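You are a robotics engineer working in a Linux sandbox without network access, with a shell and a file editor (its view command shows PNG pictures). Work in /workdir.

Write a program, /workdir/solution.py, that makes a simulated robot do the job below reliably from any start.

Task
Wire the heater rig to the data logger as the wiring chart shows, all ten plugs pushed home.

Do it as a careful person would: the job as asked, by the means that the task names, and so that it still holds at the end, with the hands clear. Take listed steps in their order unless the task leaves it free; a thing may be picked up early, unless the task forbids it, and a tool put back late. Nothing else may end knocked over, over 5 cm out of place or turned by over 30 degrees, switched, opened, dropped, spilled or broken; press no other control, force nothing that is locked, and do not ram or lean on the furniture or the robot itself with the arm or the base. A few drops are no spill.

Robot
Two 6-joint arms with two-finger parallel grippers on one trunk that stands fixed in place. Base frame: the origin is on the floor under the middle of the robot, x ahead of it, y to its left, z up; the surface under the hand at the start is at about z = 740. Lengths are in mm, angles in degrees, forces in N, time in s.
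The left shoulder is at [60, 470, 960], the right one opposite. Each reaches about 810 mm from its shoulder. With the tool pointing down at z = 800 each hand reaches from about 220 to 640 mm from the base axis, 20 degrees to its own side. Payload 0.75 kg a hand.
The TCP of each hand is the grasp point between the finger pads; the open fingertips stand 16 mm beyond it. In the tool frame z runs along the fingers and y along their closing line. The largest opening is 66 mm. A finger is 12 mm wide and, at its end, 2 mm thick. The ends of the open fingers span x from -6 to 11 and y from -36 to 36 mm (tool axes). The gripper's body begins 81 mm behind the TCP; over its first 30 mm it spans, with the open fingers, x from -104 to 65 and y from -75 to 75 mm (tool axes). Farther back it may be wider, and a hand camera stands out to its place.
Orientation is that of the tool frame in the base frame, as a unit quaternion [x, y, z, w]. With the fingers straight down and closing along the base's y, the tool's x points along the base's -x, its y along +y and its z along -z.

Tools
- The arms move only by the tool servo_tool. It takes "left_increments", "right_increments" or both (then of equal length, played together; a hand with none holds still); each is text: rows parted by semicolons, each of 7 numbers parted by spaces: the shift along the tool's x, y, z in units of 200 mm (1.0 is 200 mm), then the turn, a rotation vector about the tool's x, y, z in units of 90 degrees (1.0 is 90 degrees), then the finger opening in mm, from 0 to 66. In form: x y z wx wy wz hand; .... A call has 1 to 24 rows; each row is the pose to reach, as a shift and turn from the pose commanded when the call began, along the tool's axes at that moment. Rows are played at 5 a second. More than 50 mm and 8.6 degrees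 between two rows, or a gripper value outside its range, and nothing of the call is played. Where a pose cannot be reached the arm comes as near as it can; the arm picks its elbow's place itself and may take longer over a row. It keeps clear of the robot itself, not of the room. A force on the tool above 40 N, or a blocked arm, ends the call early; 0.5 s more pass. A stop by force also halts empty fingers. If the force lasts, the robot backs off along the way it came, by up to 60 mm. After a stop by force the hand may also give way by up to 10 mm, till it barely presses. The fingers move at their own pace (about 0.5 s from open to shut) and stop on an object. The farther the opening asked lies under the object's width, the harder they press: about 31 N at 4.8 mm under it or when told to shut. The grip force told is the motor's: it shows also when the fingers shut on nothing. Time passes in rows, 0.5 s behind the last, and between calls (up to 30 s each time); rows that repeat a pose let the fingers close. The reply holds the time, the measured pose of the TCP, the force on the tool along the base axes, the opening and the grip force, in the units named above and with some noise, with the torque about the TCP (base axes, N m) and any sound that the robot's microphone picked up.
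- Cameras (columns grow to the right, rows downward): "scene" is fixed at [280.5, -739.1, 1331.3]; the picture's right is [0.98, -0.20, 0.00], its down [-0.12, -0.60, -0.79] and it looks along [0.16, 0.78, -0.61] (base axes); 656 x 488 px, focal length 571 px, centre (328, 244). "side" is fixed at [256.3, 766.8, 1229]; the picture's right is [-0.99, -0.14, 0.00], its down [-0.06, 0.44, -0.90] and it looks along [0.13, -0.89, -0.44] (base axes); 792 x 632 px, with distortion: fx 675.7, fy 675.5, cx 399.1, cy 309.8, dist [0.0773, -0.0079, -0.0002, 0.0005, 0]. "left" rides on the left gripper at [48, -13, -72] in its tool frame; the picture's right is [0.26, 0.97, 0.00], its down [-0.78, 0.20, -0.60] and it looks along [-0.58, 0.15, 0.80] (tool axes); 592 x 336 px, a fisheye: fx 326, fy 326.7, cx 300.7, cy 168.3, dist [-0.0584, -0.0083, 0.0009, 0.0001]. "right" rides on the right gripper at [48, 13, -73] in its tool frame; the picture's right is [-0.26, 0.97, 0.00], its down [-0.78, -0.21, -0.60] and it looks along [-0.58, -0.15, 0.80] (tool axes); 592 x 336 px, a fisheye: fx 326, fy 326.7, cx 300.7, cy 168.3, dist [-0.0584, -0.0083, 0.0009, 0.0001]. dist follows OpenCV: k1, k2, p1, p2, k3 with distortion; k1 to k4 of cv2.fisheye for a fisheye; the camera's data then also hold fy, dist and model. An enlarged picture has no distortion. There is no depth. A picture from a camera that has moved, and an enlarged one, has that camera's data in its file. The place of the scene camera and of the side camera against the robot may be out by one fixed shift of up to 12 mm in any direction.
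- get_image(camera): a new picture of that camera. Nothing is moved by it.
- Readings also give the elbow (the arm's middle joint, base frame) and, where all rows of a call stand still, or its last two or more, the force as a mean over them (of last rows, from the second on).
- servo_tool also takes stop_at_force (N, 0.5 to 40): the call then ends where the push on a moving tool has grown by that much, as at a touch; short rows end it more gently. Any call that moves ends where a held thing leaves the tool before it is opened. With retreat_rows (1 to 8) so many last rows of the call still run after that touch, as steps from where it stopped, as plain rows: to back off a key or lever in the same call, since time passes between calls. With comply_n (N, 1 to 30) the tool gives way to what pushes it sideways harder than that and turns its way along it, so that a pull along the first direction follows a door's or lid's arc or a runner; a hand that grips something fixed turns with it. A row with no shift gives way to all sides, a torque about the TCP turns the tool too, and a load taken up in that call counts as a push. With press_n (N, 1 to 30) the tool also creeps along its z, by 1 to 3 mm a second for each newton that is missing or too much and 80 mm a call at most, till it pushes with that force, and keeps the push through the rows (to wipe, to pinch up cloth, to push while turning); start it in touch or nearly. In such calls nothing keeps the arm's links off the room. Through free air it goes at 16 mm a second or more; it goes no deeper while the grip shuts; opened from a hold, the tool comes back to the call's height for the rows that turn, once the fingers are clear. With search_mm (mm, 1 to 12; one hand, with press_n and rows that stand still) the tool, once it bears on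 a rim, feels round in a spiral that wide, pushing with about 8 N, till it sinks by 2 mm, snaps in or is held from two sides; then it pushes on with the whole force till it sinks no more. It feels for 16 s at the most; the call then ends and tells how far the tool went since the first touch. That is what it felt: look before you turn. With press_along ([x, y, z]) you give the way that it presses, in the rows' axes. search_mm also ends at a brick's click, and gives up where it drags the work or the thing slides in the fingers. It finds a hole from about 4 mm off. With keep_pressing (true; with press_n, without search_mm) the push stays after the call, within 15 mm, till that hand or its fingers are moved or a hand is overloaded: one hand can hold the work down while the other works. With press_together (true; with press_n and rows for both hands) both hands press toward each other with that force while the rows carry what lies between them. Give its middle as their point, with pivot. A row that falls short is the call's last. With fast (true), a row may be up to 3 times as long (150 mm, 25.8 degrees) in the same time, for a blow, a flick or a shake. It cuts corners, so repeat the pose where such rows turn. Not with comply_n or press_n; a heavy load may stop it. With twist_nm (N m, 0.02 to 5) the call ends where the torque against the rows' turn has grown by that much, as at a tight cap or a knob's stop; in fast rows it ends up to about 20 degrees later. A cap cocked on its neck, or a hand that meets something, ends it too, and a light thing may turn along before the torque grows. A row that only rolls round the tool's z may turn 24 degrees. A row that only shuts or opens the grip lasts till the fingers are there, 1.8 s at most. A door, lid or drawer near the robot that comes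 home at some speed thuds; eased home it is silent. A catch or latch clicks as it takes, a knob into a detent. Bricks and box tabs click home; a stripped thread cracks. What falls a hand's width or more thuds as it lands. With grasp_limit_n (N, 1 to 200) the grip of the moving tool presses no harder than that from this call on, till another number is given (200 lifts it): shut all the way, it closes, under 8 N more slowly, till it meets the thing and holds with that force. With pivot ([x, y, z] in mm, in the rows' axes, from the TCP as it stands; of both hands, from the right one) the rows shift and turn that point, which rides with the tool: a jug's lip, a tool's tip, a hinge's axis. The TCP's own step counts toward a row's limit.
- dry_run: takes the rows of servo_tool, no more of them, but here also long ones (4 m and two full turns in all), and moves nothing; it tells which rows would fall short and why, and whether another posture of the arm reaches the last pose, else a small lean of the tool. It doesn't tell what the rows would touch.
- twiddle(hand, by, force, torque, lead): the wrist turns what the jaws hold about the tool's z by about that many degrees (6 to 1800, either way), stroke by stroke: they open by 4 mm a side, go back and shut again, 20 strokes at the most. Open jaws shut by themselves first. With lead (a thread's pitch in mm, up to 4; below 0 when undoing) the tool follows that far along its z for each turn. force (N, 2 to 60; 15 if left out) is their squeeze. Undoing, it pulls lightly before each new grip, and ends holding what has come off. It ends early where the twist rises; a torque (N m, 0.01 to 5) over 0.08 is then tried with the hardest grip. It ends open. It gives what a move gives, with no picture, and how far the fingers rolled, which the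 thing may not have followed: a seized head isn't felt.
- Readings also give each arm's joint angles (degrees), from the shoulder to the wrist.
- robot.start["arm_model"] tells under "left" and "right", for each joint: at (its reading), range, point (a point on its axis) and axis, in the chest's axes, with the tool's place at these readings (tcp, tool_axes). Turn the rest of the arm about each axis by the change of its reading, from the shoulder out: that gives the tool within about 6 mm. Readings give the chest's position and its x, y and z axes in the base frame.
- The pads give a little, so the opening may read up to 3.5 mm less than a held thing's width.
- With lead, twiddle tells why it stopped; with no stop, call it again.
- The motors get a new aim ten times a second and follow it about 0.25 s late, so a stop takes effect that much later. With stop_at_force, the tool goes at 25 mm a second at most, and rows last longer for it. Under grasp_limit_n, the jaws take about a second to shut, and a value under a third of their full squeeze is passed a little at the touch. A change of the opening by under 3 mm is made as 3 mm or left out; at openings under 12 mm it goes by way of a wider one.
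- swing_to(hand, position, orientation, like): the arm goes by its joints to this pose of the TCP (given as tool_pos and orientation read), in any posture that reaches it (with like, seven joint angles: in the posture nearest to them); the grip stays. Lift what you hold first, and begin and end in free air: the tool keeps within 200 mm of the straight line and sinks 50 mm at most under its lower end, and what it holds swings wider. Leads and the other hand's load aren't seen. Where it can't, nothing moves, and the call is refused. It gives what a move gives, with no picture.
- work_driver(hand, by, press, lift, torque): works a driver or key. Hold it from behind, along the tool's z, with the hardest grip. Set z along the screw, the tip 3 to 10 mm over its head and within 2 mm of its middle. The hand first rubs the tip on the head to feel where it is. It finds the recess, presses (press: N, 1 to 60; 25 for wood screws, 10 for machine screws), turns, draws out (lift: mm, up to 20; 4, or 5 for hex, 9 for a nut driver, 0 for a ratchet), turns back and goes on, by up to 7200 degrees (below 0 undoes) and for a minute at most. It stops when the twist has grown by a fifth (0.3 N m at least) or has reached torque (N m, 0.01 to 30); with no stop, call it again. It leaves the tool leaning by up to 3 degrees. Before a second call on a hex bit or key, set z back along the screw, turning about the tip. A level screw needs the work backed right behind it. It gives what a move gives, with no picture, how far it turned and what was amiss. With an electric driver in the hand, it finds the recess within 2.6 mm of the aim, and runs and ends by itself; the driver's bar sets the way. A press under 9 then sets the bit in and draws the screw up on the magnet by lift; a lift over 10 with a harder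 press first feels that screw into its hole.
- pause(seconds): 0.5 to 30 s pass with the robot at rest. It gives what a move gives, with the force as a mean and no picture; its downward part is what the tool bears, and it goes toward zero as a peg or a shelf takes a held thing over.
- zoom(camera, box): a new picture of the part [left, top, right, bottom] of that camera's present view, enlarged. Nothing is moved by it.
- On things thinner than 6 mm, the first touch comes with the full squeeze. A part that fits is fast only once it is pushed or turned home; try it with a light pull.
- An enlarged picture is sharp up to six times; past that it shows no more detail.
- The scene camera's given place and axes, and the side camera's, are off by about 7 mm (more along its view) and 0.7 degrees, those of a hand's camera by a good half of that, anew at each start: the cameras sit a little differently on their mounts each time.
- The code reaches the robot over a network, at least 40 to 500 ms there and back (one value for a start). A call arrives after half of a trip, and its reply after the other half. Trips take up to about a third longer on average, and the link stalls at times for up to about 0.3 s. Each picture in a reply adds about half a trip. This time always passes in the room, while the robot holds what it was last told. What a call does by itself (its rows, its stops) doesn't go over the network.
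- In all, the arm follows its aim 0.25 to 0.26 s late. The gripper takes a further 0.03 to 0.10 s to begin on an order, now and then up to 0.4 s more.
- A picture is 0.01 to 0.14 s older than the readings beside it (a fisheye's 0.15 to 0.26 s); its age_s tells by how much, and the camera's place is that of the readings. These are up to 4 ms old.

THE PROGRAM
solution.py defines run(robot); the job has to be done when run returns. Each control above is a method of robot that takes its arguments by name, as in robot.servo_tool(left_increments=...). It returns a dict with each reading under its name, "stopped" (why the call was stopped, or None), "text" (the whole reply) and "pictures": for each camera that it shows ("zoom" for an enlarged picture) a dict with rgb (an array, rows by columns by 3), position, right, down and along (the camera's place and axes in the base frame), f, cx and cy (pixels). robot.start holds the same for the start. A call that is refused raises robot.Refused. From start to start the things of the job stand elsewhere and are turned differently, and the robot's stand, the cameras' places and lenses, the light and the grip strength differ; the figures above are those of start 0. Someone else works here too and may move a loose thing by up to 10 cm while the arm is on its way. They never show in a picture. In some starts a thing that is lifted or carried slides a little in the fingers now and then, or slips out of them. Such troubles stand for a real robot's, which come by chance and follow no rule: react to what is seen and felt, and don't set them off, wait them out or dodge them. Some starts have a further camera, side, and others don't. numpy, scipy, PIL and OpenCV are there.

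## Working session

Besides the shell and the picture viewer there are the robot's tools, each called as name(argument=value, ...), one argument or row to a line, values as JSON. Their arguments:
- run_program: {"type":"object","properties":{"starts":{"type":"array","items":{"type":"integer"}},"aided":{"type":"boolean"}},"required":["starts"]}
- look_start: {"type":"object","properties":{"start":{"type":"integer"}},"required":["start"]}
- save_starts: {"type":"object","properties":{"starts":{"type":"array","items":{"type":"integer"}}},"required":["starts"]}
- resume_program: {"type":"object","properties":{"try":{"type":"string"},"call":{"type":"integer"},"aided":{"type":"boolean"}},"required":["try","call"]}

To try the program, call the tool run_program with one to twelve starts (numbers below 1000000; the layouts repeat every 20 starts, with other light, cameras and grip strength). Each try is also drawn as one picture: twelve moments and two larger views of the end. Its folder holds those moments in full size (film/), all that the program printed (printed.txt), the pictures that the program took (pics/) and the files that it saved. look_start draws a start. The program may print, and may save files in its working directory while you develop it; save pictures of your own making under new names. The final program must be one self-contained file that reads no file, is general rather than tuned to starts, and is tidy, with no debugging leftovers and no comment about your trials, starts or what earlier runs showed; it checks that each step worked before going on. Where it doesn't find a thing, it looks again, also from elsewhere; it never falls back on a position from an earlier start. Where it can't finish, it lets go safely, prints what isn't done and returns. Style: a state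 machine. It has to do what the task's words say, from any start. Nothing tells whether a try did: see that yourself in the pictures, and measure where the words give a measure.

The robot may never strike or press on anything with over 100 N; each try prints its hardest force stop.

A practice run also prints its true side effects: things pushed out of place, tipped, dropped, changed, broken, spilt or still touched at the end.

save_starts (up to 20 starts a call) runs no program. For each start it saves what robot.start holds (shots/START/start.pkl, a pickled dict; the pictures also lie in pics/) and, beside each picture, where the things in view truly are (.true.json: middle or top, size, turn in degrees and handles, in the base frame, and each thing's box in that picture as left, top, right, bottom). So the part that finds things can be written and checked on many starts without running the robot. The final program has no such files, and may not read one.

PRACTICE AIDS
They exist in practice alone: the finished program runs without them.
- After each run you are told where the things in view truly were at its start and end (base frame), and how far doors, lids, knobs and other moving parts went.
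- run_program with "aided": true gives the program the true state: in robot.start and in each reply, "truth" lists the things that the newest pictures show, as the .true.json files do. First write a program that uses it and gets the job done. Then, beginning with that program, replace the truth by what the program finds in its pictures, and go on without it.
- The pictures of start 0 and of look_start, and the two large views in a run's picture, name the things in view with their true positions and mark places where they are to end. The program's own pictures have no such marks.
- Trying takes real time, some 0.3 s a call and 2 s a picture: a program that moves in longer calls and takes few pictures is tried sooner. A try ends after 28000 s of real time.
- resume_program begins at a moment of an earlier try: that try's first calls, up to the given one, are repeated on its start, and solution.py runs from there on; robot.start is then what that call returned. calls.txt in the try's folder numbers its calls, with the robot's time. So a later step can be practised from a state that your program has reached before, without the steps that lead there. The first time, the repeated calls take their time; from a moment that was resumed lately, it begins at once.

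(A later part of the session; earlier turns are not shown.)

```bash
cd /workdir; sed -n 471,1000p src/k_job.py
```

```text
            self.back_out(hand, 60.0, 20.0)
        hand.opening = FULL_OPENING
        self.go(hand, rest_pose(hand))

    def back_out(self, hand, distance, step):
        """Raises the hand within the plane of its pads, and away from the boxes once it is above the plugs."""
        pose = hand.pose
        up = unit(UP - pose[:3, 1] * pose[2, 1])
        away = 0.4 * distance * (distance > 40 and pose[0, 3] > STAND_FRONT + 130)
        goal = shift(*distance * up - [away, 0, 0]) @ pose
        play({hand: hand.route(goal, step, partly=True)})

    # ------------------------------------------------------------ calibrating

    def calibrate_camera(self, hand):
        for x, y, tilt in ((380, 330, -20), (330, 200, -25), (330, 330, -35), (300, 100, -20)):
            move(hand, hand_pose([x, y * hand.side, 930], 0, tilt), hold=2)
            if calibrate_mount(hand):
                return move(hand, rest_pose(hand))
        raise Trouble(f"the {hand.name} camera does not show the fingers clearly")

    def find_panels(self):
        """Finds each box by the colours of its sockets, and gives it to the hand on its side."""
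        sightings = {panel: [] for panel in make_panels()}
        for x, y, tilt in ((350, 140, 15), (300, 60, 10), (330, 260, 20)):
            for hand in self.hands:
                move(hand, hand_pose([x, y * hand.side - 25, 920], 0, tilt), hold=2)
                picture = hand.look()
                for panel, found in sightings.items():
                    found.append(panel.find(picture, picture.hidden))
                move(hand, rest_pose(hand))
            pairs = [pair for pair in itertools.product(*sightings.values())
                     if min(share for _, share in pair) > 0.55 and abs(pair[0][0][1, 3] - pair[1][0][1, 3]) > 200]
            if pairs:
                for panel, (pose, _) in zip(sightings, max(pairs, key=lambda pair: pair[0][1] + pair[1][1])):
                    panel.pose = frame(pose[:3, 3], angles(pose)[0])
                self.panels = dict(zip(self.hands, sorted(sightings, key=lambda panel: -panel.pose[1, 3])))
                return
        raise Trouble("the boxes were not found")

    def view_panels(self, hand):
        """Views of the hand's own box from several sides, and one of the other box."""
        own = self.panels[hand]
        other = next(panel for panel in self.panels.values() if panel is not own)
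        views = []
        for panel, distance, yaw, tilt in ((own, 280, 0, -5), (own, 270, 25, 15), (own, 250, 0, 22),
                                           (own, 300, -35, 10), (other, 350, -50, 25)):
            goal = view_pose(hand, panel.pose[:3, 3], distance, yaw * hand.side, tilt)
            try:
                move(hand, goal, hold=2)
            except OutOfReach:
                continue
            picture = hand.look(panel.pose[:3, 3], 260)
            pose, share = panel.find(picture, picture.hidden)
            if share > 0.5 and norm(pose[:3, 3] - panel.pose[:3, 3]) < 60:
                pose = panel.track(picture, pose, 1, picture.hidden, (20, 20, 20, 10, 10, 10))[0]
                views.append(PanelView(hand, panel, picture, pose))
        move(hand, rest_pose(hand))
        if len(views) < 3:
            raise Trouble(f"the {own.name} was not seen from enough sides")
        return views

    # ------------------------------------------------------------ looking for plugs

    def views_of(self, hand, point, distance, field, ways):
        """Pictures of a point, one from each of the ways (yaw and tilt) that the hand can take."""
        for yaw, tilt in ways:
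            goal = view_pose(hand, point, distance, yaw * hand.side, tilt)
            room = clearance(self.obstacles(hand), apply(goal, hand_points(FULL_OPENING)))
            if room > 15 and hand.reach(goal, bend=20) is not None:
                hand.opening = FULL_OPENING
                try:
                    self.go(hand, goal)
                except OutOfReach:
                    continue
                yield hand.look(point, field)

    def look_down(self, hand, point, distance, field, turn=0):
        """A picture from as straight above a point as the hand gets, or from a later one of its ways."""
        return next(self.views_of(hand, point, distance, field, TOP_VIEWS[turn:] + TOP_VIEWS[:turn]), None)

    def plugs_in(self, picture, kinds):
        """The loose plugs that a picture shows."""
        patches = [apply(end.socket, [(0, y, z) for y in (-15, 15) for z in (-10, 10)]) for end in self.ends]
        taken = [apply(end.seat, end.kind.corners) for end in self.ends if end.entered]
        picture.hidden = cover(picture, patches + taken, 2)
        return [plug for kind in kinds for plug in find_plugs(picture, kind)
                if plug.middle[0] < self.middle[0] + 85 and clearance(self.blocks(), plug.middle[None]) > 3]

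    def count_loose(self, hand, kind):
        return sum(end.hand is hand and end.kind is kind and end.loose for end in self.ends)

    def loose_like(self, end):
        """The known plugs of this end's kind on its side that no end has claimed."""
        return [plug for plug in self.loose[end.hand] if plug.kind is end.kind]

    def search(self, hand, kinds, hints):
        """Looks over the hand's side of the bench until its loose plugs of these kinds are found, or all is seen."""
        x, y, _ = self.middle
        places = [(x - back, y + hand.side * out, 360, 0) for back in (75, 190) for out in (220, 370)]
        places += [(x - back, y + hand.side * out, 300, turn) for back, turn in ((60, 0), (180, 0), (120, 3), (0, 3))
                   for out in (80, 200, 320, 440)]
        counts = {kind: self.count_loose(hand, kind) for kind in kinds}
        hints = [hint.middle[:2] for hint in hints if counts.get(hint.kind)]
        found = []

        def missing():
            return [kind for kind, count in counts.items() if sum(plug.kind is kind for plug in found) < count]

        while missing() and (hints or places):
            if hints:
                near = [hint for hint in hints if (np.abs(hint - hints[0]) < (130, 190)).all()]
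                place = (*(np.min(near, 0) + np.max(near, 0)) / 2, 340, 0)
                hints = [hint for hint in hints[1:] if (np.abs(hint - place[:2]) > (50, 100)).any()]
            else:
                place = places.pop(0)
            picture = self.look_down(hand, np.array([*place[:2], TABLE_Z]), place[2], 1.05 * place[2], place[3])
            if picture:
                seen = [plug for plug in self.plugs_in(picture, missing())
                        if hand.side * (plug.middle[1] - y + 200 * plug.pose[1, 0]) > -20]
                found = [plug for kind in counts for plug in merged(p for p in found + seen if p.kind is kind)]
        return [plug for kind, count in counts.items() for plug in [p for p in found if p.kind is kind][:count]]

    def search_like(self, end):
        """Finds anew the loose plugs of this end's kind on its side."""
        known = self.loose_like(end)
        found = self.search(end.hand, [end.kind], [end.plug] * bool(end.plug) + known)
        if not found:
            raise Trouble(f"no {end.kind.name} plug was found")
        self.loose[end.hand] = [plug for plug in self.loose[end.hand] if plug not in known] + found
        return found

    def claim(self, end, plug):
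        end.plug, end.poor_grips = plug, []
        self.loose[end.hand].remove(plug)

    def look_again(self, end):
        """A near view of an end's plug; if that is not where it was, it is searched for."""
        for turn in (0, 0, 1, 3):
            picture = self.look_down(end.hand, np.array([*end.plug.middle[:2], TABLE_Z + 7]), 270, 230, turn)
            others = self.loose_like(end)
            for plug in self.plugs_in(picture, [end.kind]) if picture else []:
                away = norm((plug.middle - end.plug.middle)[:2])
                if away < 40 and all(norm(plug.middle - other.middle) > away for other in others):
                    end.plug = plug
                    return picture
            pairs = matched(others + [end.plug], self.search_like(end))
            for old, new in pairs:
                if old is end.plug and len(pairs) > len(others):
                    self.loose[end.hand].remove(new)
                    end.plug = new
        raise Trouble(f"the plug for {end.label} was not found")

    def roll_needed(self, end, picture):
        """The way (1 or -1) in which a plug has to be rolled to bring its K up, or 0."""
        plug = end.plug
        if end.kind is not THERMOCOUPLE or plug.shape is plug.kind and plug.shows_mark(picture):
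            return 0
        if plug.shape is plug.kind:
            return 1 if len(end.poor_grips) % 2 else -1
        ways = sorted(((yaw, 10) for yaw in range(-60, 91, 30)),
                      key=lambda way: abs(np.cos(np.radians(way[0] * end.hand.side - angles(plug.pose)[0]))))
        for view in self.views_of(end.hand, plug.middle, 220, 130, ways):
            plug.pose = best_fit(view, plug.shape, nearby(plug.pose, 4), 2, (3, 2, 1), (3, 3, 3, 3, 3, 3))[0]
            seen = np.sign(apply(inv(plug.pose), view.eye)[1])
            return seen if plug.shows_mark(view, 90 * seen) else -seen
        return 1

    def judge_seat(self, end):
        """Looks steeply down on an end's socket and notes whether its plug is in it, and whether it is home."""
        self.end, shape, colours = end, end.plug.shape, []
        bodies = [apply(other.seat, other.kind.outline) for other in self.ends if other.entered]
        for picture in self.views_of(end.hand, apply(end.socket, [-12, 0, 0]), 195, 120, SOCKET_VIEWS):
            face, count = end.panel.track(picture, end.panel.pose, 4, cover(picture, bodies), (3, 3, 3, 0.5, 0.5, 0.5))
            socket = face @ end.panel.socket(end.index)
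            pose, share = plug_in_socket(picture, shape, socket)
            gap = -apply(inv(socket), pose[:3, 3])[0]
            top = cue_grid(picture, socket, np.arange(-32, -12, 2), (-3, 0, 3), shape.height / 2, shape.cue)
            colours.append(np.mean(top > picture.levels[shape.cue]))
            print(end.label, "gap", round(gap, 1), round(share, 2), count, round(colours[-1], 2))
            if count > 18 and share > (0.45 if gap < HOME_GAP else 0.55):
                end.plug.pose, end.face, end.home = pose, face, gap < HOME_GAP
                return
        if not end.home or max(colours, default=1) < 0.3:
            end.entered = end.home = False

    # ------------------------------------------------------------ handling plugs

    def likely_mate(self, lead, end, plug):
        return min(self.loose_like(lead.other(end)), key=lambda other: abs(norm(other.middle - plug.middle) - LEAD_LENGTH))

    def harm(self, lead, end, plug):
        """How much it would hinder the rest to begin this lead with this plug, and the plugs under its sockets."""
        mate = self.likely_mate(lead, end, plug)
        rest = [other for hand in self.hands for other in self.loose[hand] if other not in (plug, mate)]
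        under = [other for other in rest if any(each.overhangs(other) for each in lead.ends)]
        room = self.middle[0] - (plug.middle[0] + mate.middle[0]) / 2
        deeper = lead.loop_depth - min(other.loop_depth for other in self.leads if other.open and other.kind is lead.kind)
        outward = abs(plug.middle[1] - self.middle[1]) - abs(mate.middle[1] - self.middle[1])
        crowding = sum(lead.crowds(other) for other in rest)
        order = 0.1 * np.sign(outward) - 0.5 * end.grazes_corner(plug, mate)
        return 2.5 * len(under) + 0.5 * crowding + room / 70 + deeper / 50 + order, under

    def choose_roll(self, end, in_hand):
        """The least roll about its axis with which the hand can push a plug home that it holds so, or None."""
        for roll in (0,) if end.kind is THERMOCOUPLE else (0, 10, 18, 26, 34):
            tool = end.socket @ frame(roll=-roll * end.hand.side) @ inv(in_hand)
            room = clearance(self.blocks(), apply(tool, hand_points(end.kind.width + 9)))
            if room > 2 and end.hand.reach(tool, bend=40) is not None:
                return -roll * end.hand.side
        return None

    def can_plug_in(self, end):
        """Whether the plug sits in the fingers so that it can be pushed home; sets the roll for that."""
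        roll = self.choose_roll(end, end.in_hand)
        end.roll = end.roll if roll is None else roll
        return roll is not None

    def choose_grip(self, hand, plug, busy, grips, end=None):
        """The best of these grips that the hand can reach; a firm one only if the end can be plugged in with it."""
        neighbours = [Block.around(other.pose, other.shape) for other in self.loose[hand]
                      if 12 < norm(other.middle - plug.middle) < 120]
        options = [(cost + sum(map(grip.resembles, end.poor_grips if end else ())), grip)
                   for grip in grips if (cost := grip.cost(plug, busy)) is not None]
        best, rolls = (np.inf, None), {}
        for cost, grip in sorted(options, key=lambda option: option[0]):
            if cost >= best[0]:
                break
            tool, opening = grip.place(plug)[0], grip.opening(plug)
            cost += np.clip(2.5 - clearance(neighbours, apply(tool, hand_points(opening))), 0, 6)
            room = self.room_at(hand, tool, opening, 25) if cost < best[0] else -1
            cost += 0.25 * max(0.0, 5 - room)
            if room < 2.0 * grip.firm or cost >= best[0]:
                continue
            if grip.firm and (grip.along, grip.tilt) not in rolls:
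                rolls[grip.along, grip.tilt] = self.choose_roll(end, grip.held(plug))
            if not grip.firm or rolls[grip.along, grip.tilt] is not None:
                best = cost, grip
        if best[1] is None:
            raise Trouble(f"the {plug.kind.name} plug lies where the fingers cannot get at it")
        print(f"grip {best[0]:.1f} {list(vars(best[1]).values())} roll 0", plug.middle, angles(plug.pose))
        return best[1]

    def pick_up(self, hand, plug, grip, busy):
        self.approach(hand, plug, grip)
        self.take(hand, plug, grip)
        self.lift(hand, plug, grip, busy)
        if not grip.holds(plug, hand.gap):
            self.lay_down(hand, plug, grip, shift(z=2) @ plug.pose)
            raise Trouble(f"the fingers did not hold the {plug.kind.name} plug cleanly")

    def approach(self, hand, plug, grip):
        """Brings the open fingers just above a plug, and checks its place from there."""
        hand.opening = grip.opening(plug)
        self.go(hand, grip.above(plug, 45))
        move(hand, grip.above(plug, 21), 8.0)
        for _ in range(3):
            pose, share = best_fit(hand.look(plug.middle, 100), plug.shape, nearby(plug.pose, 6), 3, (3, 2, 1),
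                                   (3, 3, 3, 4, 4, 3))
            print("near", round(share, 2), untwist(inv(plug.pose) @ pose))
            if share < 0.45:
                raise Trouble(f"the {plug.kind.name} plug is not where it was")
            plug.pose = pose
            if norm(difference(grip.above(plug, 21), hand.pose)[:2]) < 3:
                return
            move(hand, grip.above(plug, 20), 5.0)

    def take(self, hand, plug, grip):
        """Comes down over a plug and grips it."""
        steer(hand, grip.above(plug, 10), 5.0, 1.5)
        move(hand, grip.above(plug, 0), 4.0, in_touch=True)
        sunk = difference(grip.above(plug, 0), hand.pose)[2]
        if abs(sunk) > 1.2 and sunk > -4:
            move(hand, shift(z=sunk) @ grip.above(plug, 0), 4.0, in_touch=True)
        print('down', round(sunk, 1), difference(grip.above(plug, 0), hand.pose)[:3], hand.force)
        set_opening(hand, 0)
        hand.snapped = False
        if not grip.holds(plug, hand.gap):
            raise Trouble(f"the fingers closed to {hand.gap:.1f} mm on the {plug.kind.name} plug")

    def lift(self, hand, plug, grip, busy):
        """Lifts a gripped plug; it is first drawn out from under a cable that lies across it."""
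        ahead = np.arange(-grip.along + 6, plug.kind.pin_length, 2.0)
        if all(busy(apply(plug.pose, [(x, side * (plug.shape.width / 2 + 3), 3) for x in ahead])).max() > 0.6
               for side in (1, -1)):
            back = grip.along + plug.kind.pin_length + 4
            goal = shift(*4 * UP - back * unit(plug.pose[:3, 0] * [1, 1, 0])) @ hand.pose
            play({hand: hand.route(goal, 6.0, partly=True, spare=3.5)})
        self.back_out(hand, 24.0, 6.0)

    def free_spot(self, hand, plug, grip, busy, roll=0):
        """A pose nearby in which to lay a plug down, rolled over if asked, in easy reach and clear of the sockets."""
        tethers = [(end.hand.pose[:3, 3], LEAD_LENGTH + 60) if end.held else (end.seat[:3, 3], LEAD_LENGTH - 30)
                   for end in self.lead.ends if not end.loose]
        heading, roll = angles(plug.pose)[0], roll * (72 if plug.shape is plug.kind else 42)
        turns = (0, np.clip(wrap(65 * hand.side - heading), -60, 60))
        height = TABLE_Z - apply(frame(roll=roll), plug.shape.corners)[:, 2].min()
        spread = [(x, y, -4) for x in np.arange(-44, 20, 2.5) for y in np.arange(-27, 28, 2.5)]
        options = []
        for x, y, turn in itertools.product(np.arange(-130, 81, 10), np.arange(-60, 101, 10) * hand.side, turns):
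            spot = Lying(plug.kind, plug.shape, frame([*plug.pose[:2, 3] + (x, y), TABLE_Z + 6.5], heading + turn))
            taut = max([0, *(norm(spot.middle - anchor) - length for anchor, length in tethers)])
            on_bench = min(plug.middle[0], self.middle[0] - 190) < spot.middle[0] < self.middle[0] - 45
            if on_bench and (roll or np.hypot(x, y) > 35) and not any(end.overhangs(spot) for end in self.ends):
                crowd = np.sqrt(busy(apply(spot.pose, spread)).mean())
                options.append((3 * crowd + np.hypot(x, y) / 150 + taut / 10 + 0.3 * (turn != 0), spot))
        for _, spot in sorted(options, key=lambda option: option[0]):
            pose = frame([*spot.pose[:2, 3], height + 2], angles(spot.pose)[0], roll=roll)
            if all(self.room_at(hand, tool, 36, 35) > 4 for tool in (FIRM_GRIPS[0].place(spot)[0], pose @ inv(grip.held(plug)))):
                return pose
        raise Trouble(f"there is no free spot for the {plug.kind.name} plug")

    def relocate(self, hand, plug, grip, busy, roll=0):
        """Moves a plug to a free spot; a hand that holds the other end of the lead first gives it slack."""
        spot = self.free_spot(hand, plug, grip, busy, roll)
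        print("spot", spot[:3, 3], angles(spot))
        for end in self.lead.ends:
            way = (spot[:3, 3] - end.hand.pose[:3, 3]) * [1, 1, 0]
            if end.held and norm(way) > LEAD_LENGTH - 10:
                goal = shift(*unit(way) * (norm(way) - LEAD_LENGTH + 10) + 10 * UP) @ end.hand.pose
                play({end.hand: end.hand.route(goal, 12.0, partly=True, spare=3.5)})
        self.pick_up(hand, plug, grip, busy)
        self.lay_down(hand, plug, grip, spot)

    def lay_down(self, hand, plug, grip, spot):
        opening = grip.opening(plug) + 2
        tool = above_bench(spot @ inv(grip.held(plug)), opening, 0.5)
        self.go(hand, shift(z=20) @ tool, step=10.0)
        move(hand, tool, 5.0, in_touch=True)
        set_opening(hand, opening)
        plug.pose = spot
        self.back_out(hand, 30.0, 6.0)
        self.back_out(hand, 60.0, 20.0)

    def move_aside(self, plug):
        """Moves a plug of another lead from under the sockets."""
        hand = next(hand for hand in self.hands if plug in self.loose[hand])
        self.lead.setbacks += 1
        picture = self.look_down(hand, plug.middle, 270, 230)
        for seen in self.plugs_in(picture, [plug.kind]) if picture else []:
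            if norm(seen.middle - plug.middle) < 20:
                plug.pose, plug.shape = seen.pose, seen.shape
                busy = clutter(picture, plug)
                return self.relocate(hand, plug, self.choose_grip(hand, plug, busy, BODY_GRIPS + BOOT_GRIPS), busy)

    def put_back(self, end):
        """Lets go of the held plug, in its socket if it has entered, or else on the bench."""
        if not end.entered:
            self.lower(end)
        self.let_go(end)

    def lower(self, end):
        """Brings the held plug down to the bench, clear of the boxes, or else right where it is."""
        hand, pose = end.hand, end.hand.pose @ end.in_hand
        for out in (0, 40, 90):
            place = min(pose[0, 3], end.face[0, 3] - 85), pose[1, 3] + out * hand.side, TABLE_Z + 11
            tool = above_bench(frame(place, angles(pose)[0]) @ inv(end.in_hand), 36, 4.0)
            with contextlib.suppress(OutOfReach):
                self.go(hand, shift(z=35) @ tool, end, 12.0)
                return move(hand, tool, 6.0, in_touch=True)
        play({hand: hand.route(shift(z=TABLE_Z + 14 - pose[2, 3]) @ hand.pose, 5.0, partly=True)}, in_touch=True)

    def let_go(self, end):
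        end.plug.pose, end.in_hand = end.hand.pose @ end.in_hand, None
        set_opening(end.hand, end.plug.shape.width + 8)
        self.withdraw(end.hand)

    def back_off(self, end):
        """Draws the held plug straight back from its socket."""
        move(end.hand, shift(*-8 * end.face[:3, 0]) @ end.hand.pose, 2.0, in_touch=True)
        move(end.hand, end.tool_at(-24), 5.0)

    def look_at_held(self, end):
        return end.hand.look(apply(end.hand.pose @ end.in_hand, [0, 0, 5]), 105)

    def locate_held(self, end, picture, doubt):
        """Measures where the plug sits in the fingers, searching more widely if it has slid."""
        tool, plug = end.hand.pose, end.plug
        if end.hand.gap < plug.shape.width - 4:
            raise Trouble(f"the plug for {end.label} is no longer in the fingers")
        expected = tool @ lined_up(end.in_hand, plug.shape)
        either_way = doubt > 1 and plug.kind is not THERMOCOUPLE
        fits = [(*shape.fit(picture, tool @ end.in_hand, (1 + doubt, 1.5, 1), hidden=picture.hidden, prior=expected,
                            spread=(doubt, 0.5, doubt, 4, 1 + 2 * doubt, 1)), shape)
                for shape in ((plug.kind, plug.kind.sideways) if either_way else (plug.shape,))]
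        pose, share, shape = max(fits, key=lambda fit: fit[1] + 0.05 * (fit[2] is plug.kind))
        if share < 0.6:
            guesses = [expected @ frame([x - 20, 0, z], pitch=pitch, roll=roll) @ shift(20) for roll in (0, -12, 12)
                       for x in range(-14, 15, 2) for z in range(-8, 9, 2) for pitch in range(-36, 37, 6)]
            wide = best_fit(picture, shape, guesses, 6, (3, 2, 1), (3, 0.5, 3, 4, 8, 1))
            print("wide", round(share, 2), round(wide[1], 2))
            if wide[1] > share + 0.12:
                pose, share = wide
        if share < 0.3:
            raise Trouble(f"the plug for {end.label} is not seen in the fingers")
        slid = untwist(inv(tool @ end.in_hand) @ pose)
        if np.abs(slid).max() > 2.5: print("slid", slid)
        end.in_hand, plug.shape = inv(tool) @ pose, shape
        end.share = share

    def sight(self, end):
        """Measures the held plug and the face of the box in one picture."""
        picture = self.look_at_held(end)
        self.locate_held(end, picture, 0.7)
        bodies = [apply(end.hand.pose @ end.in_hand, end.plug.shape.outline)]
        bodies += [apply(other.seat, other.kind.outline) for other in self.ends if other.entered and other is not end]
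        face, count = end.panel.track(picture, end.face, 3, cover(picture, bodies), (2, 3, 3, 0.5, 0.5, 0.5))
        if count > 18:
            known, seen = ((pose @ end.panel.socket(end.index))[:3, 3] for pose in (end.panel.pose, face))
            ray = unit(known - picture.eye)
            end.face = shift(*seen - known - 0.7 * ((seen - known) @ ray) * ray) @ end.panel.pose
        print(end.label, end.tips(), round(end.share, 2), count, end.hand.force)

    def press(self, end, force, release=False):
        """Pushes the plug along its axis with this force, and gives how deep the pins then are."""
        hand = end.hand
        goal = end.tool_at(min(end.tips()[0] + 2, end.kind.pin_length))
        try:
            move(hand, goal, 2.0, hold=3, push=force * end.face[:3, 0], release=release, in_touch=True,
                 least_rows=2 if hand.strain.any() else 4)
        except Trouble as trouble:
            if "blocked" not in str(trouble):
                raise
        self.sight(end)
        return end.tips()[0]


def rest_pose(hand):
    return hand_pose([330, 330 * hand.side, 980], 30 * hand.side, 0)


def above_bench(tool, opening, margin):
    """A tool's pose, raised if need be so that the open gripper stays so far above the bench."""
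    return shift(z=max(0.0, TABLE_Z + margin - apply(tool, hand_points(opening))[:, 2].min())) @ tool


def nearby(pose, reach):
    """Poses shifted by up to so many millimetres from this one."""
    steps = np.arange(-reach, reach + 1, 2)
    return [pose @ shift(x, y) for x in steps for y in steps]


def matched(before, after):
    """Pairs the plugs of two looks so that they have moved as little as possible."""
    distances = np.array([[norm((old.middle - new.middle)[:2]) for new in after] for old in before])
    return [(before[i], after[j]) for i, j in zip(*linear_sum_assignment(np.sqrt(distances + 3)))]


def follower(before, after, away):
    """The plug that moved most between two looks (as it was and is), and how far it alone followed a tug that way."""
    pairs = sorted(matched(before, after), key=lambda pair: -norm((pair[1].middle - pair[0].middle)[:2]))
    moves = [(new.middle - old.middle)[:2] for old, new in pairs]
    followed = moves[0] @ away[:2]
    alone = all(norm(other) < 0.4 * followed for other in moves[1:])
    return *pairs[0], followed if alone and norm(moves[0]) < min(followed / 0.6, 60) else 0.0


def run(robot):
    Job(robot).run()
```

```bash
cd /workdir; cat src/a_geom.py src/b_edges.py src/c_plug.py
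```

```text
import contextlib
import functools
import itertools

import cv2
import numpy as np
from scipy.optimize import least_squares, linear_sum_assignment
from scipy.spatial import ConvexHull
from scipy.spatial.transform import Rotation


# ---------------------------------------------------------------- geometry

def frame(pos=(0, 0, 0), yaw=0.0, pitch=0.0, roll=0.0):
    """A 4 x 4 pose from a position and yaw, pitch and roll in degrees."""
    T = np.eye(4)
    T[:3, :3] = Rotation.from_euler("ZYX", [yaw, pitch, roll], degrees=True).as_matrix()
    T[:3, 3] = pos
    return T


def shift(x=0.0, y=0.0, z=0.0):
    T = np.eye(4)
    T[:3, 3] = x, y, z
    return T


def twist(v):
    """A pose from a shift (mm) and a rotation vector (degrees)."""
    T = np.eye(4)
    T[:3, :3] = cv2.Rodrigues(np.radians(np.asarray(v[3:6], float)))[0]
    T[:3, 3] = v[:3]
    return T


def untwist(T):
    return np.r_[T[:3, 3], Rotation.from_matrix(T[:3, :3]).as_rotvec(degrees=True)]


def inv(T):
    U = np.eye(4)
    U[:3, :3] = T[:3, :3].T
    U[:3, 3] = -T[:3, :3].T @ T[:3, 3]
    return U


def apply(T, points):
    return np.asarray(points, float) @ T[:3, :3].T + T[:3, 3]


def angles(T):
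    """Yaw, pitch and roll of a pose, in degrees."""
    return Rotation.from_matrix(T[:3, :3]).as_euler("ZYX", degrees=True)


def wrap(angle):
    return (angle + 180.0) % 360.0 - 180.0


def norm(v):
    return np.linalg.norm(v, axis=-1)


def unit(v):
    return v / np.maximum(norm(v), 1e-9)[..., None]


# ---------------------------------------------------------------- pictures

YELLOW, RED, BLUE, DARK = range(4)


def colour_cues(rgb):
    """How yellow, red, blue and dark each pixel is; the first three ignore shading."""
    r, g, b = np.moveaxis(np.log(rgb + 20.0), -1, 0)
    return np.stack([np.clip(np.minimum(r, g + 0.15) - b, -0.2, 0.7), np.clip(r - np.maximum(g, b), -0.1, 0.75),
                     np.clip(b - np.maximum(g, r), 0.1, 0.65), -(r + g + b) / 3], -1)


class Picture:
    """A picture with its camera model; pose takes camera axes to the base frame."""

    def __init__(self, data):
        self.rgb = np.asarray(data["rgb"], np.float32)
        self.height, self.width = self.rgb.shape[:2]
        self.pose = np.eye(4)
        axes = np.array([data["right"], data["down"], data["along"]], float).T
        self.pose[:3, :3] = Rotation.from_matrix(axes).as_matrix()
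        self.pose[:3, 3] = data["position"]
        self.focal = np.array([data["f"], data.get("fy", data["f"])], float)
        self.centre = np.array([data["cx"], data["cy"]], float) - 0.5
        self.model = data.get("model")
        self.dist = np.asarray(data.get("dist", np.zeros(5)), float)
        self.cues = colour_cues(cv2.GaussianBlur(self.rgb, (0, 0), 0.8))

    def levels(self):
        """From what value of its cue on a pixel has a plug's colour; blue is judged against the bluish bench."""
        blue = self.cues[::4, ::4, BLUE]
        bench = blue[(blue > 0.105) & (blue < 0.34)]
        return {YELLOW: 0.3, RED: 0.35, BLUE: 0.18 + (np.median(bench) if bench.size > 0.1 * blue.size else 0.2)}

    @property
    def eye(self):
        return self.pose[:3, 3]

    def project(self, points):
        v = (np.asarray(points, float) - self.eye) @ self.pose[:3, :3]
        k = self.dist
        if self.model == "fisheye":
            r = np.maximum(norm(v[..., :2]), 1e-9)
            t = np.minimum(np.arctan2(r, v[..., 2]), 1.6)
            s = t * t
            xy = v[..., :2] * (t * (1 + s * (k[0] + s * (k[1] + s * (k[2] + s * k[3])))) / r)[..., None]
        else:
            xy = v[..., :2] / np.maximum(v[..., 2:], 1e-3)
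            s = np.minimum((xy ** 2).sum(-1), 1.5)
            xy = xy * (1 + s * (k[0] + s * k[1]))[..., None]
        return xy * self.focal + self.centre

    def rays(self, pixels):
        xy = (np.asarray(pixels, float) - self.centre) / self.focal
        r = np.maximum(norm(xy), 1e-9)
        k, t = self.dist, r
        for _ in range(8):
            s = t * t
            t = r / (1 + s * (k[0] + s * k[1]))
        if self.model != "fisheye":
            t = np.arctan(t)
        v = np.concatenate([xy * (np.sin(t) / r)[..., None], np.cos(t)[..., None]], -1)
        return v @ self.pose[:3, :3].T

    def on_plane(self, pixels, point, normal):
        rays = self.rays(pixels)
        return self.eye + rays * (((point - self.eye) @ normal) / (rays @ normal))[..., None]

    def inside(self, pixels, margin=2):
        u, v = pixels[..., 0], pixels[..., 1]
        return (u > margin) & (v > margin) & (u < self.width - 1 - margin) & (v < self.height - 1 - margin)


def sample(image, pixels):
    """The image's values at a two-dimensional array of pixel positions."""
    pixels = pixels.astype(np.float32)
    return cv2.remap(image, pixels[..., 0], pixels[..., 1], cv2.INTER_LINEAR, borderMode=cv2.BORDER_REPLICATE)


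# ---------------------------------------------------------------- fitting a model's edges to a picture

class Edges:
    """Points on a model's edges. The cue is higher on the side that inward points to (either side if it is 0)."""

    def __init__(self, points=(), tangents=(), inward=(), cue=0):
        self.points = np.reshape(points, (-1, 3))
        self.tangents = np.broadcast_to(np.reshape(tangents, (-1, 3)), self.points.shape)
        self.inward = np.broadcast_to(np.reshape(inward, (-1, 3)), self.points.shape)
        self.cue = np.broadcast_to(cue, len(self.points))

    @staticmethod
    def line(a, b, inward, cue, step=1.0, margin=0.4):
        a, b = np.asarray(a, float), np.asarray(b, float)
        length = norm(b - a)
        along = np.linspace(margin, length - margin, max(2, int(length / step)))
        return Edges(a + along[:, None] * unit(b - a), unit(b - a), inward, cue)

    @staticmethod
    def ring(centre, radius, cue, count=12):
        """A circle about the x axis whose inside has more of the cue."""
        turn = np.linspace(0, 2 * np.pi, count, endpoint=False)
        out = np.c_[0 * turn, np.cos(turn), np.sin(turn)]
        return Edges(centre + radius * out, np.cross([1, 0, 0], out), -out, cue)

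    @staticmethod
    def join(parts):
        fields = ("points", "tangents", "inward", "cue")
        return Edges(*(np.concatenate([getattr(part, name) for part in parts]) for name in fields))

    def __getitem__(self, keep):
        return Edges(self.points[keep], self.tangents[keep], self.inward[keep], self.cue[keep])

    def __len__(self):
        return len(self.points)


class Sighting:
    """Where the edges of a model, taken to be at some pose, are found in a picture."""

    def __init__(self, picture, pose, edges, reach_mm, hidden=None):
        pixels = picture.project(apply(pose, edges.points))
        keep = picture.inside(pixels, 4)
        if hidden is not None:
            keep[keep] = ~hidden[np.rint(pixels[keep, 1]).astype(int), np.rint(pixels[keep, 0]).astype(int)]
        edges, pixels = edges[keep], pixels[keep]
        self.picture, self.expected = picture, len(edges)
        self.edges, self.pixels, self.normals = edges, pixels, pixels
        self.scale = picture.focal[0] / norm(pose[:3, 3] - picture.eye)
        if not len(edges):
            return
        along = unit(picture.project(apply(pose, edges.points + 0.1 * edges.tangents)) - pixels)
        normals = along[:, ::-1] * [1, -1]
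        side = ((picture.project(apply(pose, edges.points + 0.1 * edges.inward)) - pixels) * normals).sum(1)
        normals = normals * np.where(side > 0, -1, 1)[:, None]
        reach = max(2.0, reach_mm * self.scale)
        offsets = np.arange(-np.ceil(reach) - 2, np.ceil(reach) + 2.1, 0.5)

        def profile(image, middle, steps):
            line = middle[:, None] + steps[None, :, None] * normals[:, None]
            return sum(sample(image, line + k * along[:, None]) for k in (-1.5, 0, 1.5)) / 3

        rows = np.arange(len(edges))
        cue = profile(picture.cues, pixels, offsets)[rows, :, edges.cue]
        drop = cue[:, :-6] - cue[:, 6:]
        unsigned = norm(edges.inward) == 0
        drop[unsigned] = np.abs(drop[unsigned])
        least = np.where(unsigned, 0.03, 0.07)[:, None]
        peak = (drop[:, 1:-1] >= drop[:, :-2]) & (drop[:, 1:-1] > drop[:, 2:]) & (drop[:, 1:-1] > least)
        offsets = offsets[4:-4]
        score = peak * np.sqrt(np.clip(drop[:, 1:-1], 0, 0.6)) * np.exp(-0.5 * (offsets / reach) ** 2)
        pixels = pixels + offsets[score.argmax(1)][:, None] * normals
        colours = profile(picture.rgb, pixels, np.arange(-2.5, 2.6, 0.5))
        step = colours[:, :2].mean(1) - colours[:, -2:].mean(1)
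        share = ((colours - colours[:, -2:].mean(1, keepdims=True)) * step[:, None]).sum(2)
        share = np.clip(share / np.maximum((step ** 2).sum(1), 1e-6)[:, None], 0, 1)
        pixels = pixels + ((share.mean(1) - 0.5) * 5.5)[:, None] * normals
        found = score.max(1) > 0
        self.edges, self.pixels, self.normals = edges[found], pixels[found], normals[found]

    def misfit(self, pose):
        """How far each point lies from its edge, in pixels."""
        return ((self.picture.project(apply(pose, self.edges.points)) - self.pixels) * self.normals).sum(1)

    def agreeing(self, pose):
        return int((np.abs(self.misfit(pose)) < max(0.7, 0.12 * self.scale)).sum())


def fit_pose(picture, start, edges_of, reaches, prior=None, spread=(20, 20, 20, 10, 10, 10), hidden=None):
    """Fits a pose by ever shorter searches for its edges; gives it with the share and count of points that agree."""
    pose, prior = start, start if prior is None else prior
    spread = np.asarray(spread, float)
    for reach in reaches:
        seen = Sighting(picture, pose, edges_of(pose), reach, hidden)
        if len(seen.edges) < 8:
            return pose, 0.0, 0
        noise = max(0.4, 0.05 * seen.scale, 0.25 * reach * seen.scale)
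        for _ in range(4):
            misfit = seen.misfit(pose)
            slope = np.array([seen.misfit(pose @ twist(0.01 * e)) - misfit for e in np.eye(6)]).T / 0.01
            weight = 0.25 / (noise ** 2 + misfit ** 2) * (np.abs(misfit) < 4 * noise)
            matrix = slope.T @ (slope * weight[:, None]) + np.diag(spread ** -2)
            pull = slope.T @ (misfit * weight) + untwist(inv(prior) @ pose) / spread ** 2
            pose = pose @ twist(-np.linalg.solve(matrix, pull))
    count = seen.agreeing(pose)
    return pose, count / seen.expected, count


def fill_hull(mask, pixels):
    hull = cv2.convexHull(np.clip(np.rint(pixels), -1e4, 1e4).astype(np.int32))
    cv2.fillConvexPoly(mask, hull, 1)


def cover(picture, bodies, margin=4):
    """The pixels that are hidden already or by these convex bodies, each given by its corners."""
    mask = np.zeros((picture.height, picture.width), np.uint8)
    for corners in bodies:
        if ((corners - picture.eye) @ picture.pose[:3, 2]).min() > 10:
            fill_hull(mask, picture.project(corners))
    return picture.hidden | (cv2.dilate(mask, disc(margin)) > 0)


def disc(radius):
    return cv2.getStructuringElement(cv2.MORPH_ELLIPSE, (2 * radius + 1,) * 2)


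def in_view(picture, points):
    """Whether each point lies within the picture and is not hidden."""
    pixels = picture.project(points)
    return picture.inside(pixels) & (sample(picture.hidden.astype(np.uint8), pixels[None])[0] == 0)


# ---------------------------------------------------------------- the plugs

class PlugShape:
    """A plug: a chamfered block behind x = 0 with pins along x, z to the side of the K, and a black boot behind."""

    def __init__(self, name, cue, length, width, height, chamfer, pin_length, pins, boot):
        self.name, self.cue, self.pins, self.pin_length = name, cue, pins, pin_length
        self.length, self.width, self.height, self.chamfer, self.boot = length, width, height, chamfer, boot
        half = np.array([length, width, height]) / 2
        self.middle = np.array([-length / 2, 0, 0])
        self.corners = self.middle + np.array([np.array(signs) * (half - chamfer * (1 - axis))
                                               for signs in itertools.product((-1, 1), repeat=3)
                                               for axis in np.eye(3)])
        planes = np.unique(np.round(ConvexHull(self.corners).equations, 5), axis=0)
        on_plane = np.abs(self.corners @ planes[:, :3].T + planes[:, 3]) < 1e-2
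        self.sides = [(self.corners[i], self.corners[j], planes[on_plane[i] & on_plane[j]])
                      for i, j in itertools.combinations(range(len(self.corners)), 2)
                      if (on_plane[i] & on_plane[j]).sum() == 2]
        self.boot_points = np.concatenate([Edges.ring(np.array([-length, 0, 0]), boot[0], DARK).points,
                                           Edges.ring(np.array([-length - boot[2], 0, 0]), boot[1], DARK).points])

    def sideways(self):
        """The same plug when it lies on its side."""
        return PlugShape(self.name, self.cue, self.length, self.height, self.width, self.chamfer,
                         self.pin_length, ((0, self.pins[0][1]),), self.boot)

    def outline(self):
        """Points that enclose the body, the boot and the pins."""
        tips = [(self.pin_length, y + dy * radius, dz * radius)
                for y, radius in self.pins for dy in (-1, 1) for dz in (-1, 1)]
        return np.concatenate([self.corners, self.boot_points, tips])

    def edges(self, eye, creases):
        """The edges seen from this point of the plug's frame: the outline, the boot and, if asked, the creases."""
        parts = []
        for a, b, planes in self.sides:
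            facing = planes[:, :3] @ unit(eye - (a + b) / 2)
            if facing.max() > 0 > facing.min():
                parts.append(Edges.line(a, b, self.middle - (a + b) / 2, self.cue, 0.7))
            if creases and norm(b - a) > 5 and (facing.min() > 0.2 or facing.max() > 0 and a[0] + b[0] > -5):
                parts.append(Edges.line(a, b, np.zeros(3), DARK, 1.0, 0.8))
        body = Edges.join(parts)
        body = body[~self.behind_boot(eye, body.points)]
        wide, narrow, length = self.boot
        if eye[0] > -self.length:
            return body
        across = unit(np.cross([1, 0, 0], eye))
        foot = Edges.ring(np.array([-self.length, 0, 0]), wide, DARK, 24)
        parts = [body, foot[foot.inward @ unit(eye * [0, 1, 1]) < -0.1]]
        for side in (across, -across):
            parts.append(Edges.line([-self.length, 0, 0] + wide * side,
                                    [-self.length - length, 0, 0] + narrow * side, -side, DARK, 1.0, 1.0))
        return Edges.join(parts)

    def behind_boot(self, eye, points):
        reach = np.linspace(0, 25, 26)[None, :, None]
        path = points[:, None] + reach * unit(eye - points)[:, None]
        back = -self.length - path[..., 0]
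        radius = np.interp(back, [0, self.boot[2]], self.boot[:2]) + 0.5
        return ((back > 0) & (norm(path[..., 1:]) < radius)).any(1)

    def fit(self, picture, start, reaches=(3, 2, 1), **options):
        """The plug's pose from its outline, then sharpened by its creases."""
        def edges_of(creases):
            return lambda pose: self.edges(apply(inv(pose), picture.eye), creases)

        options.setdefault("prior", start)
        pose, share, count = fit_pose(picture, start, edges_of(False), reaches + (0.6,), **options)
        if share > 0.3:
            pose = fit_pose(picture, pose, edges_of(True), (0.5, 0.3, 0.3), **options)[0]
            seen = Sighting(picture, pose, edges_of(False)(pose), 0.4, options.get("hidden"))
            share = seen.agreeing(pose) / max(seen.expected, 1)
        return pose, share


THERMOCOUPLE = PlugShape("yellow", YELLOW, 34, 25, 13, 1.5, 13, ((5.55, 2.0), (-5.55, 2.4)), (4.05, 2.75, 10))
HEATER = PlugShape("red", RED, 34, 14, 13, 2.0, 10, ((0, 2.75),), (4.05, 2.75, 10))
FAN = PlugShape("blue", BLUE, 34, 14, 13, 2.0, 14, ((0, 1.75),), (4.05, 2.75, 10))
SHAPES = (THERMOCOUPLE, HEATER, FAN)
```

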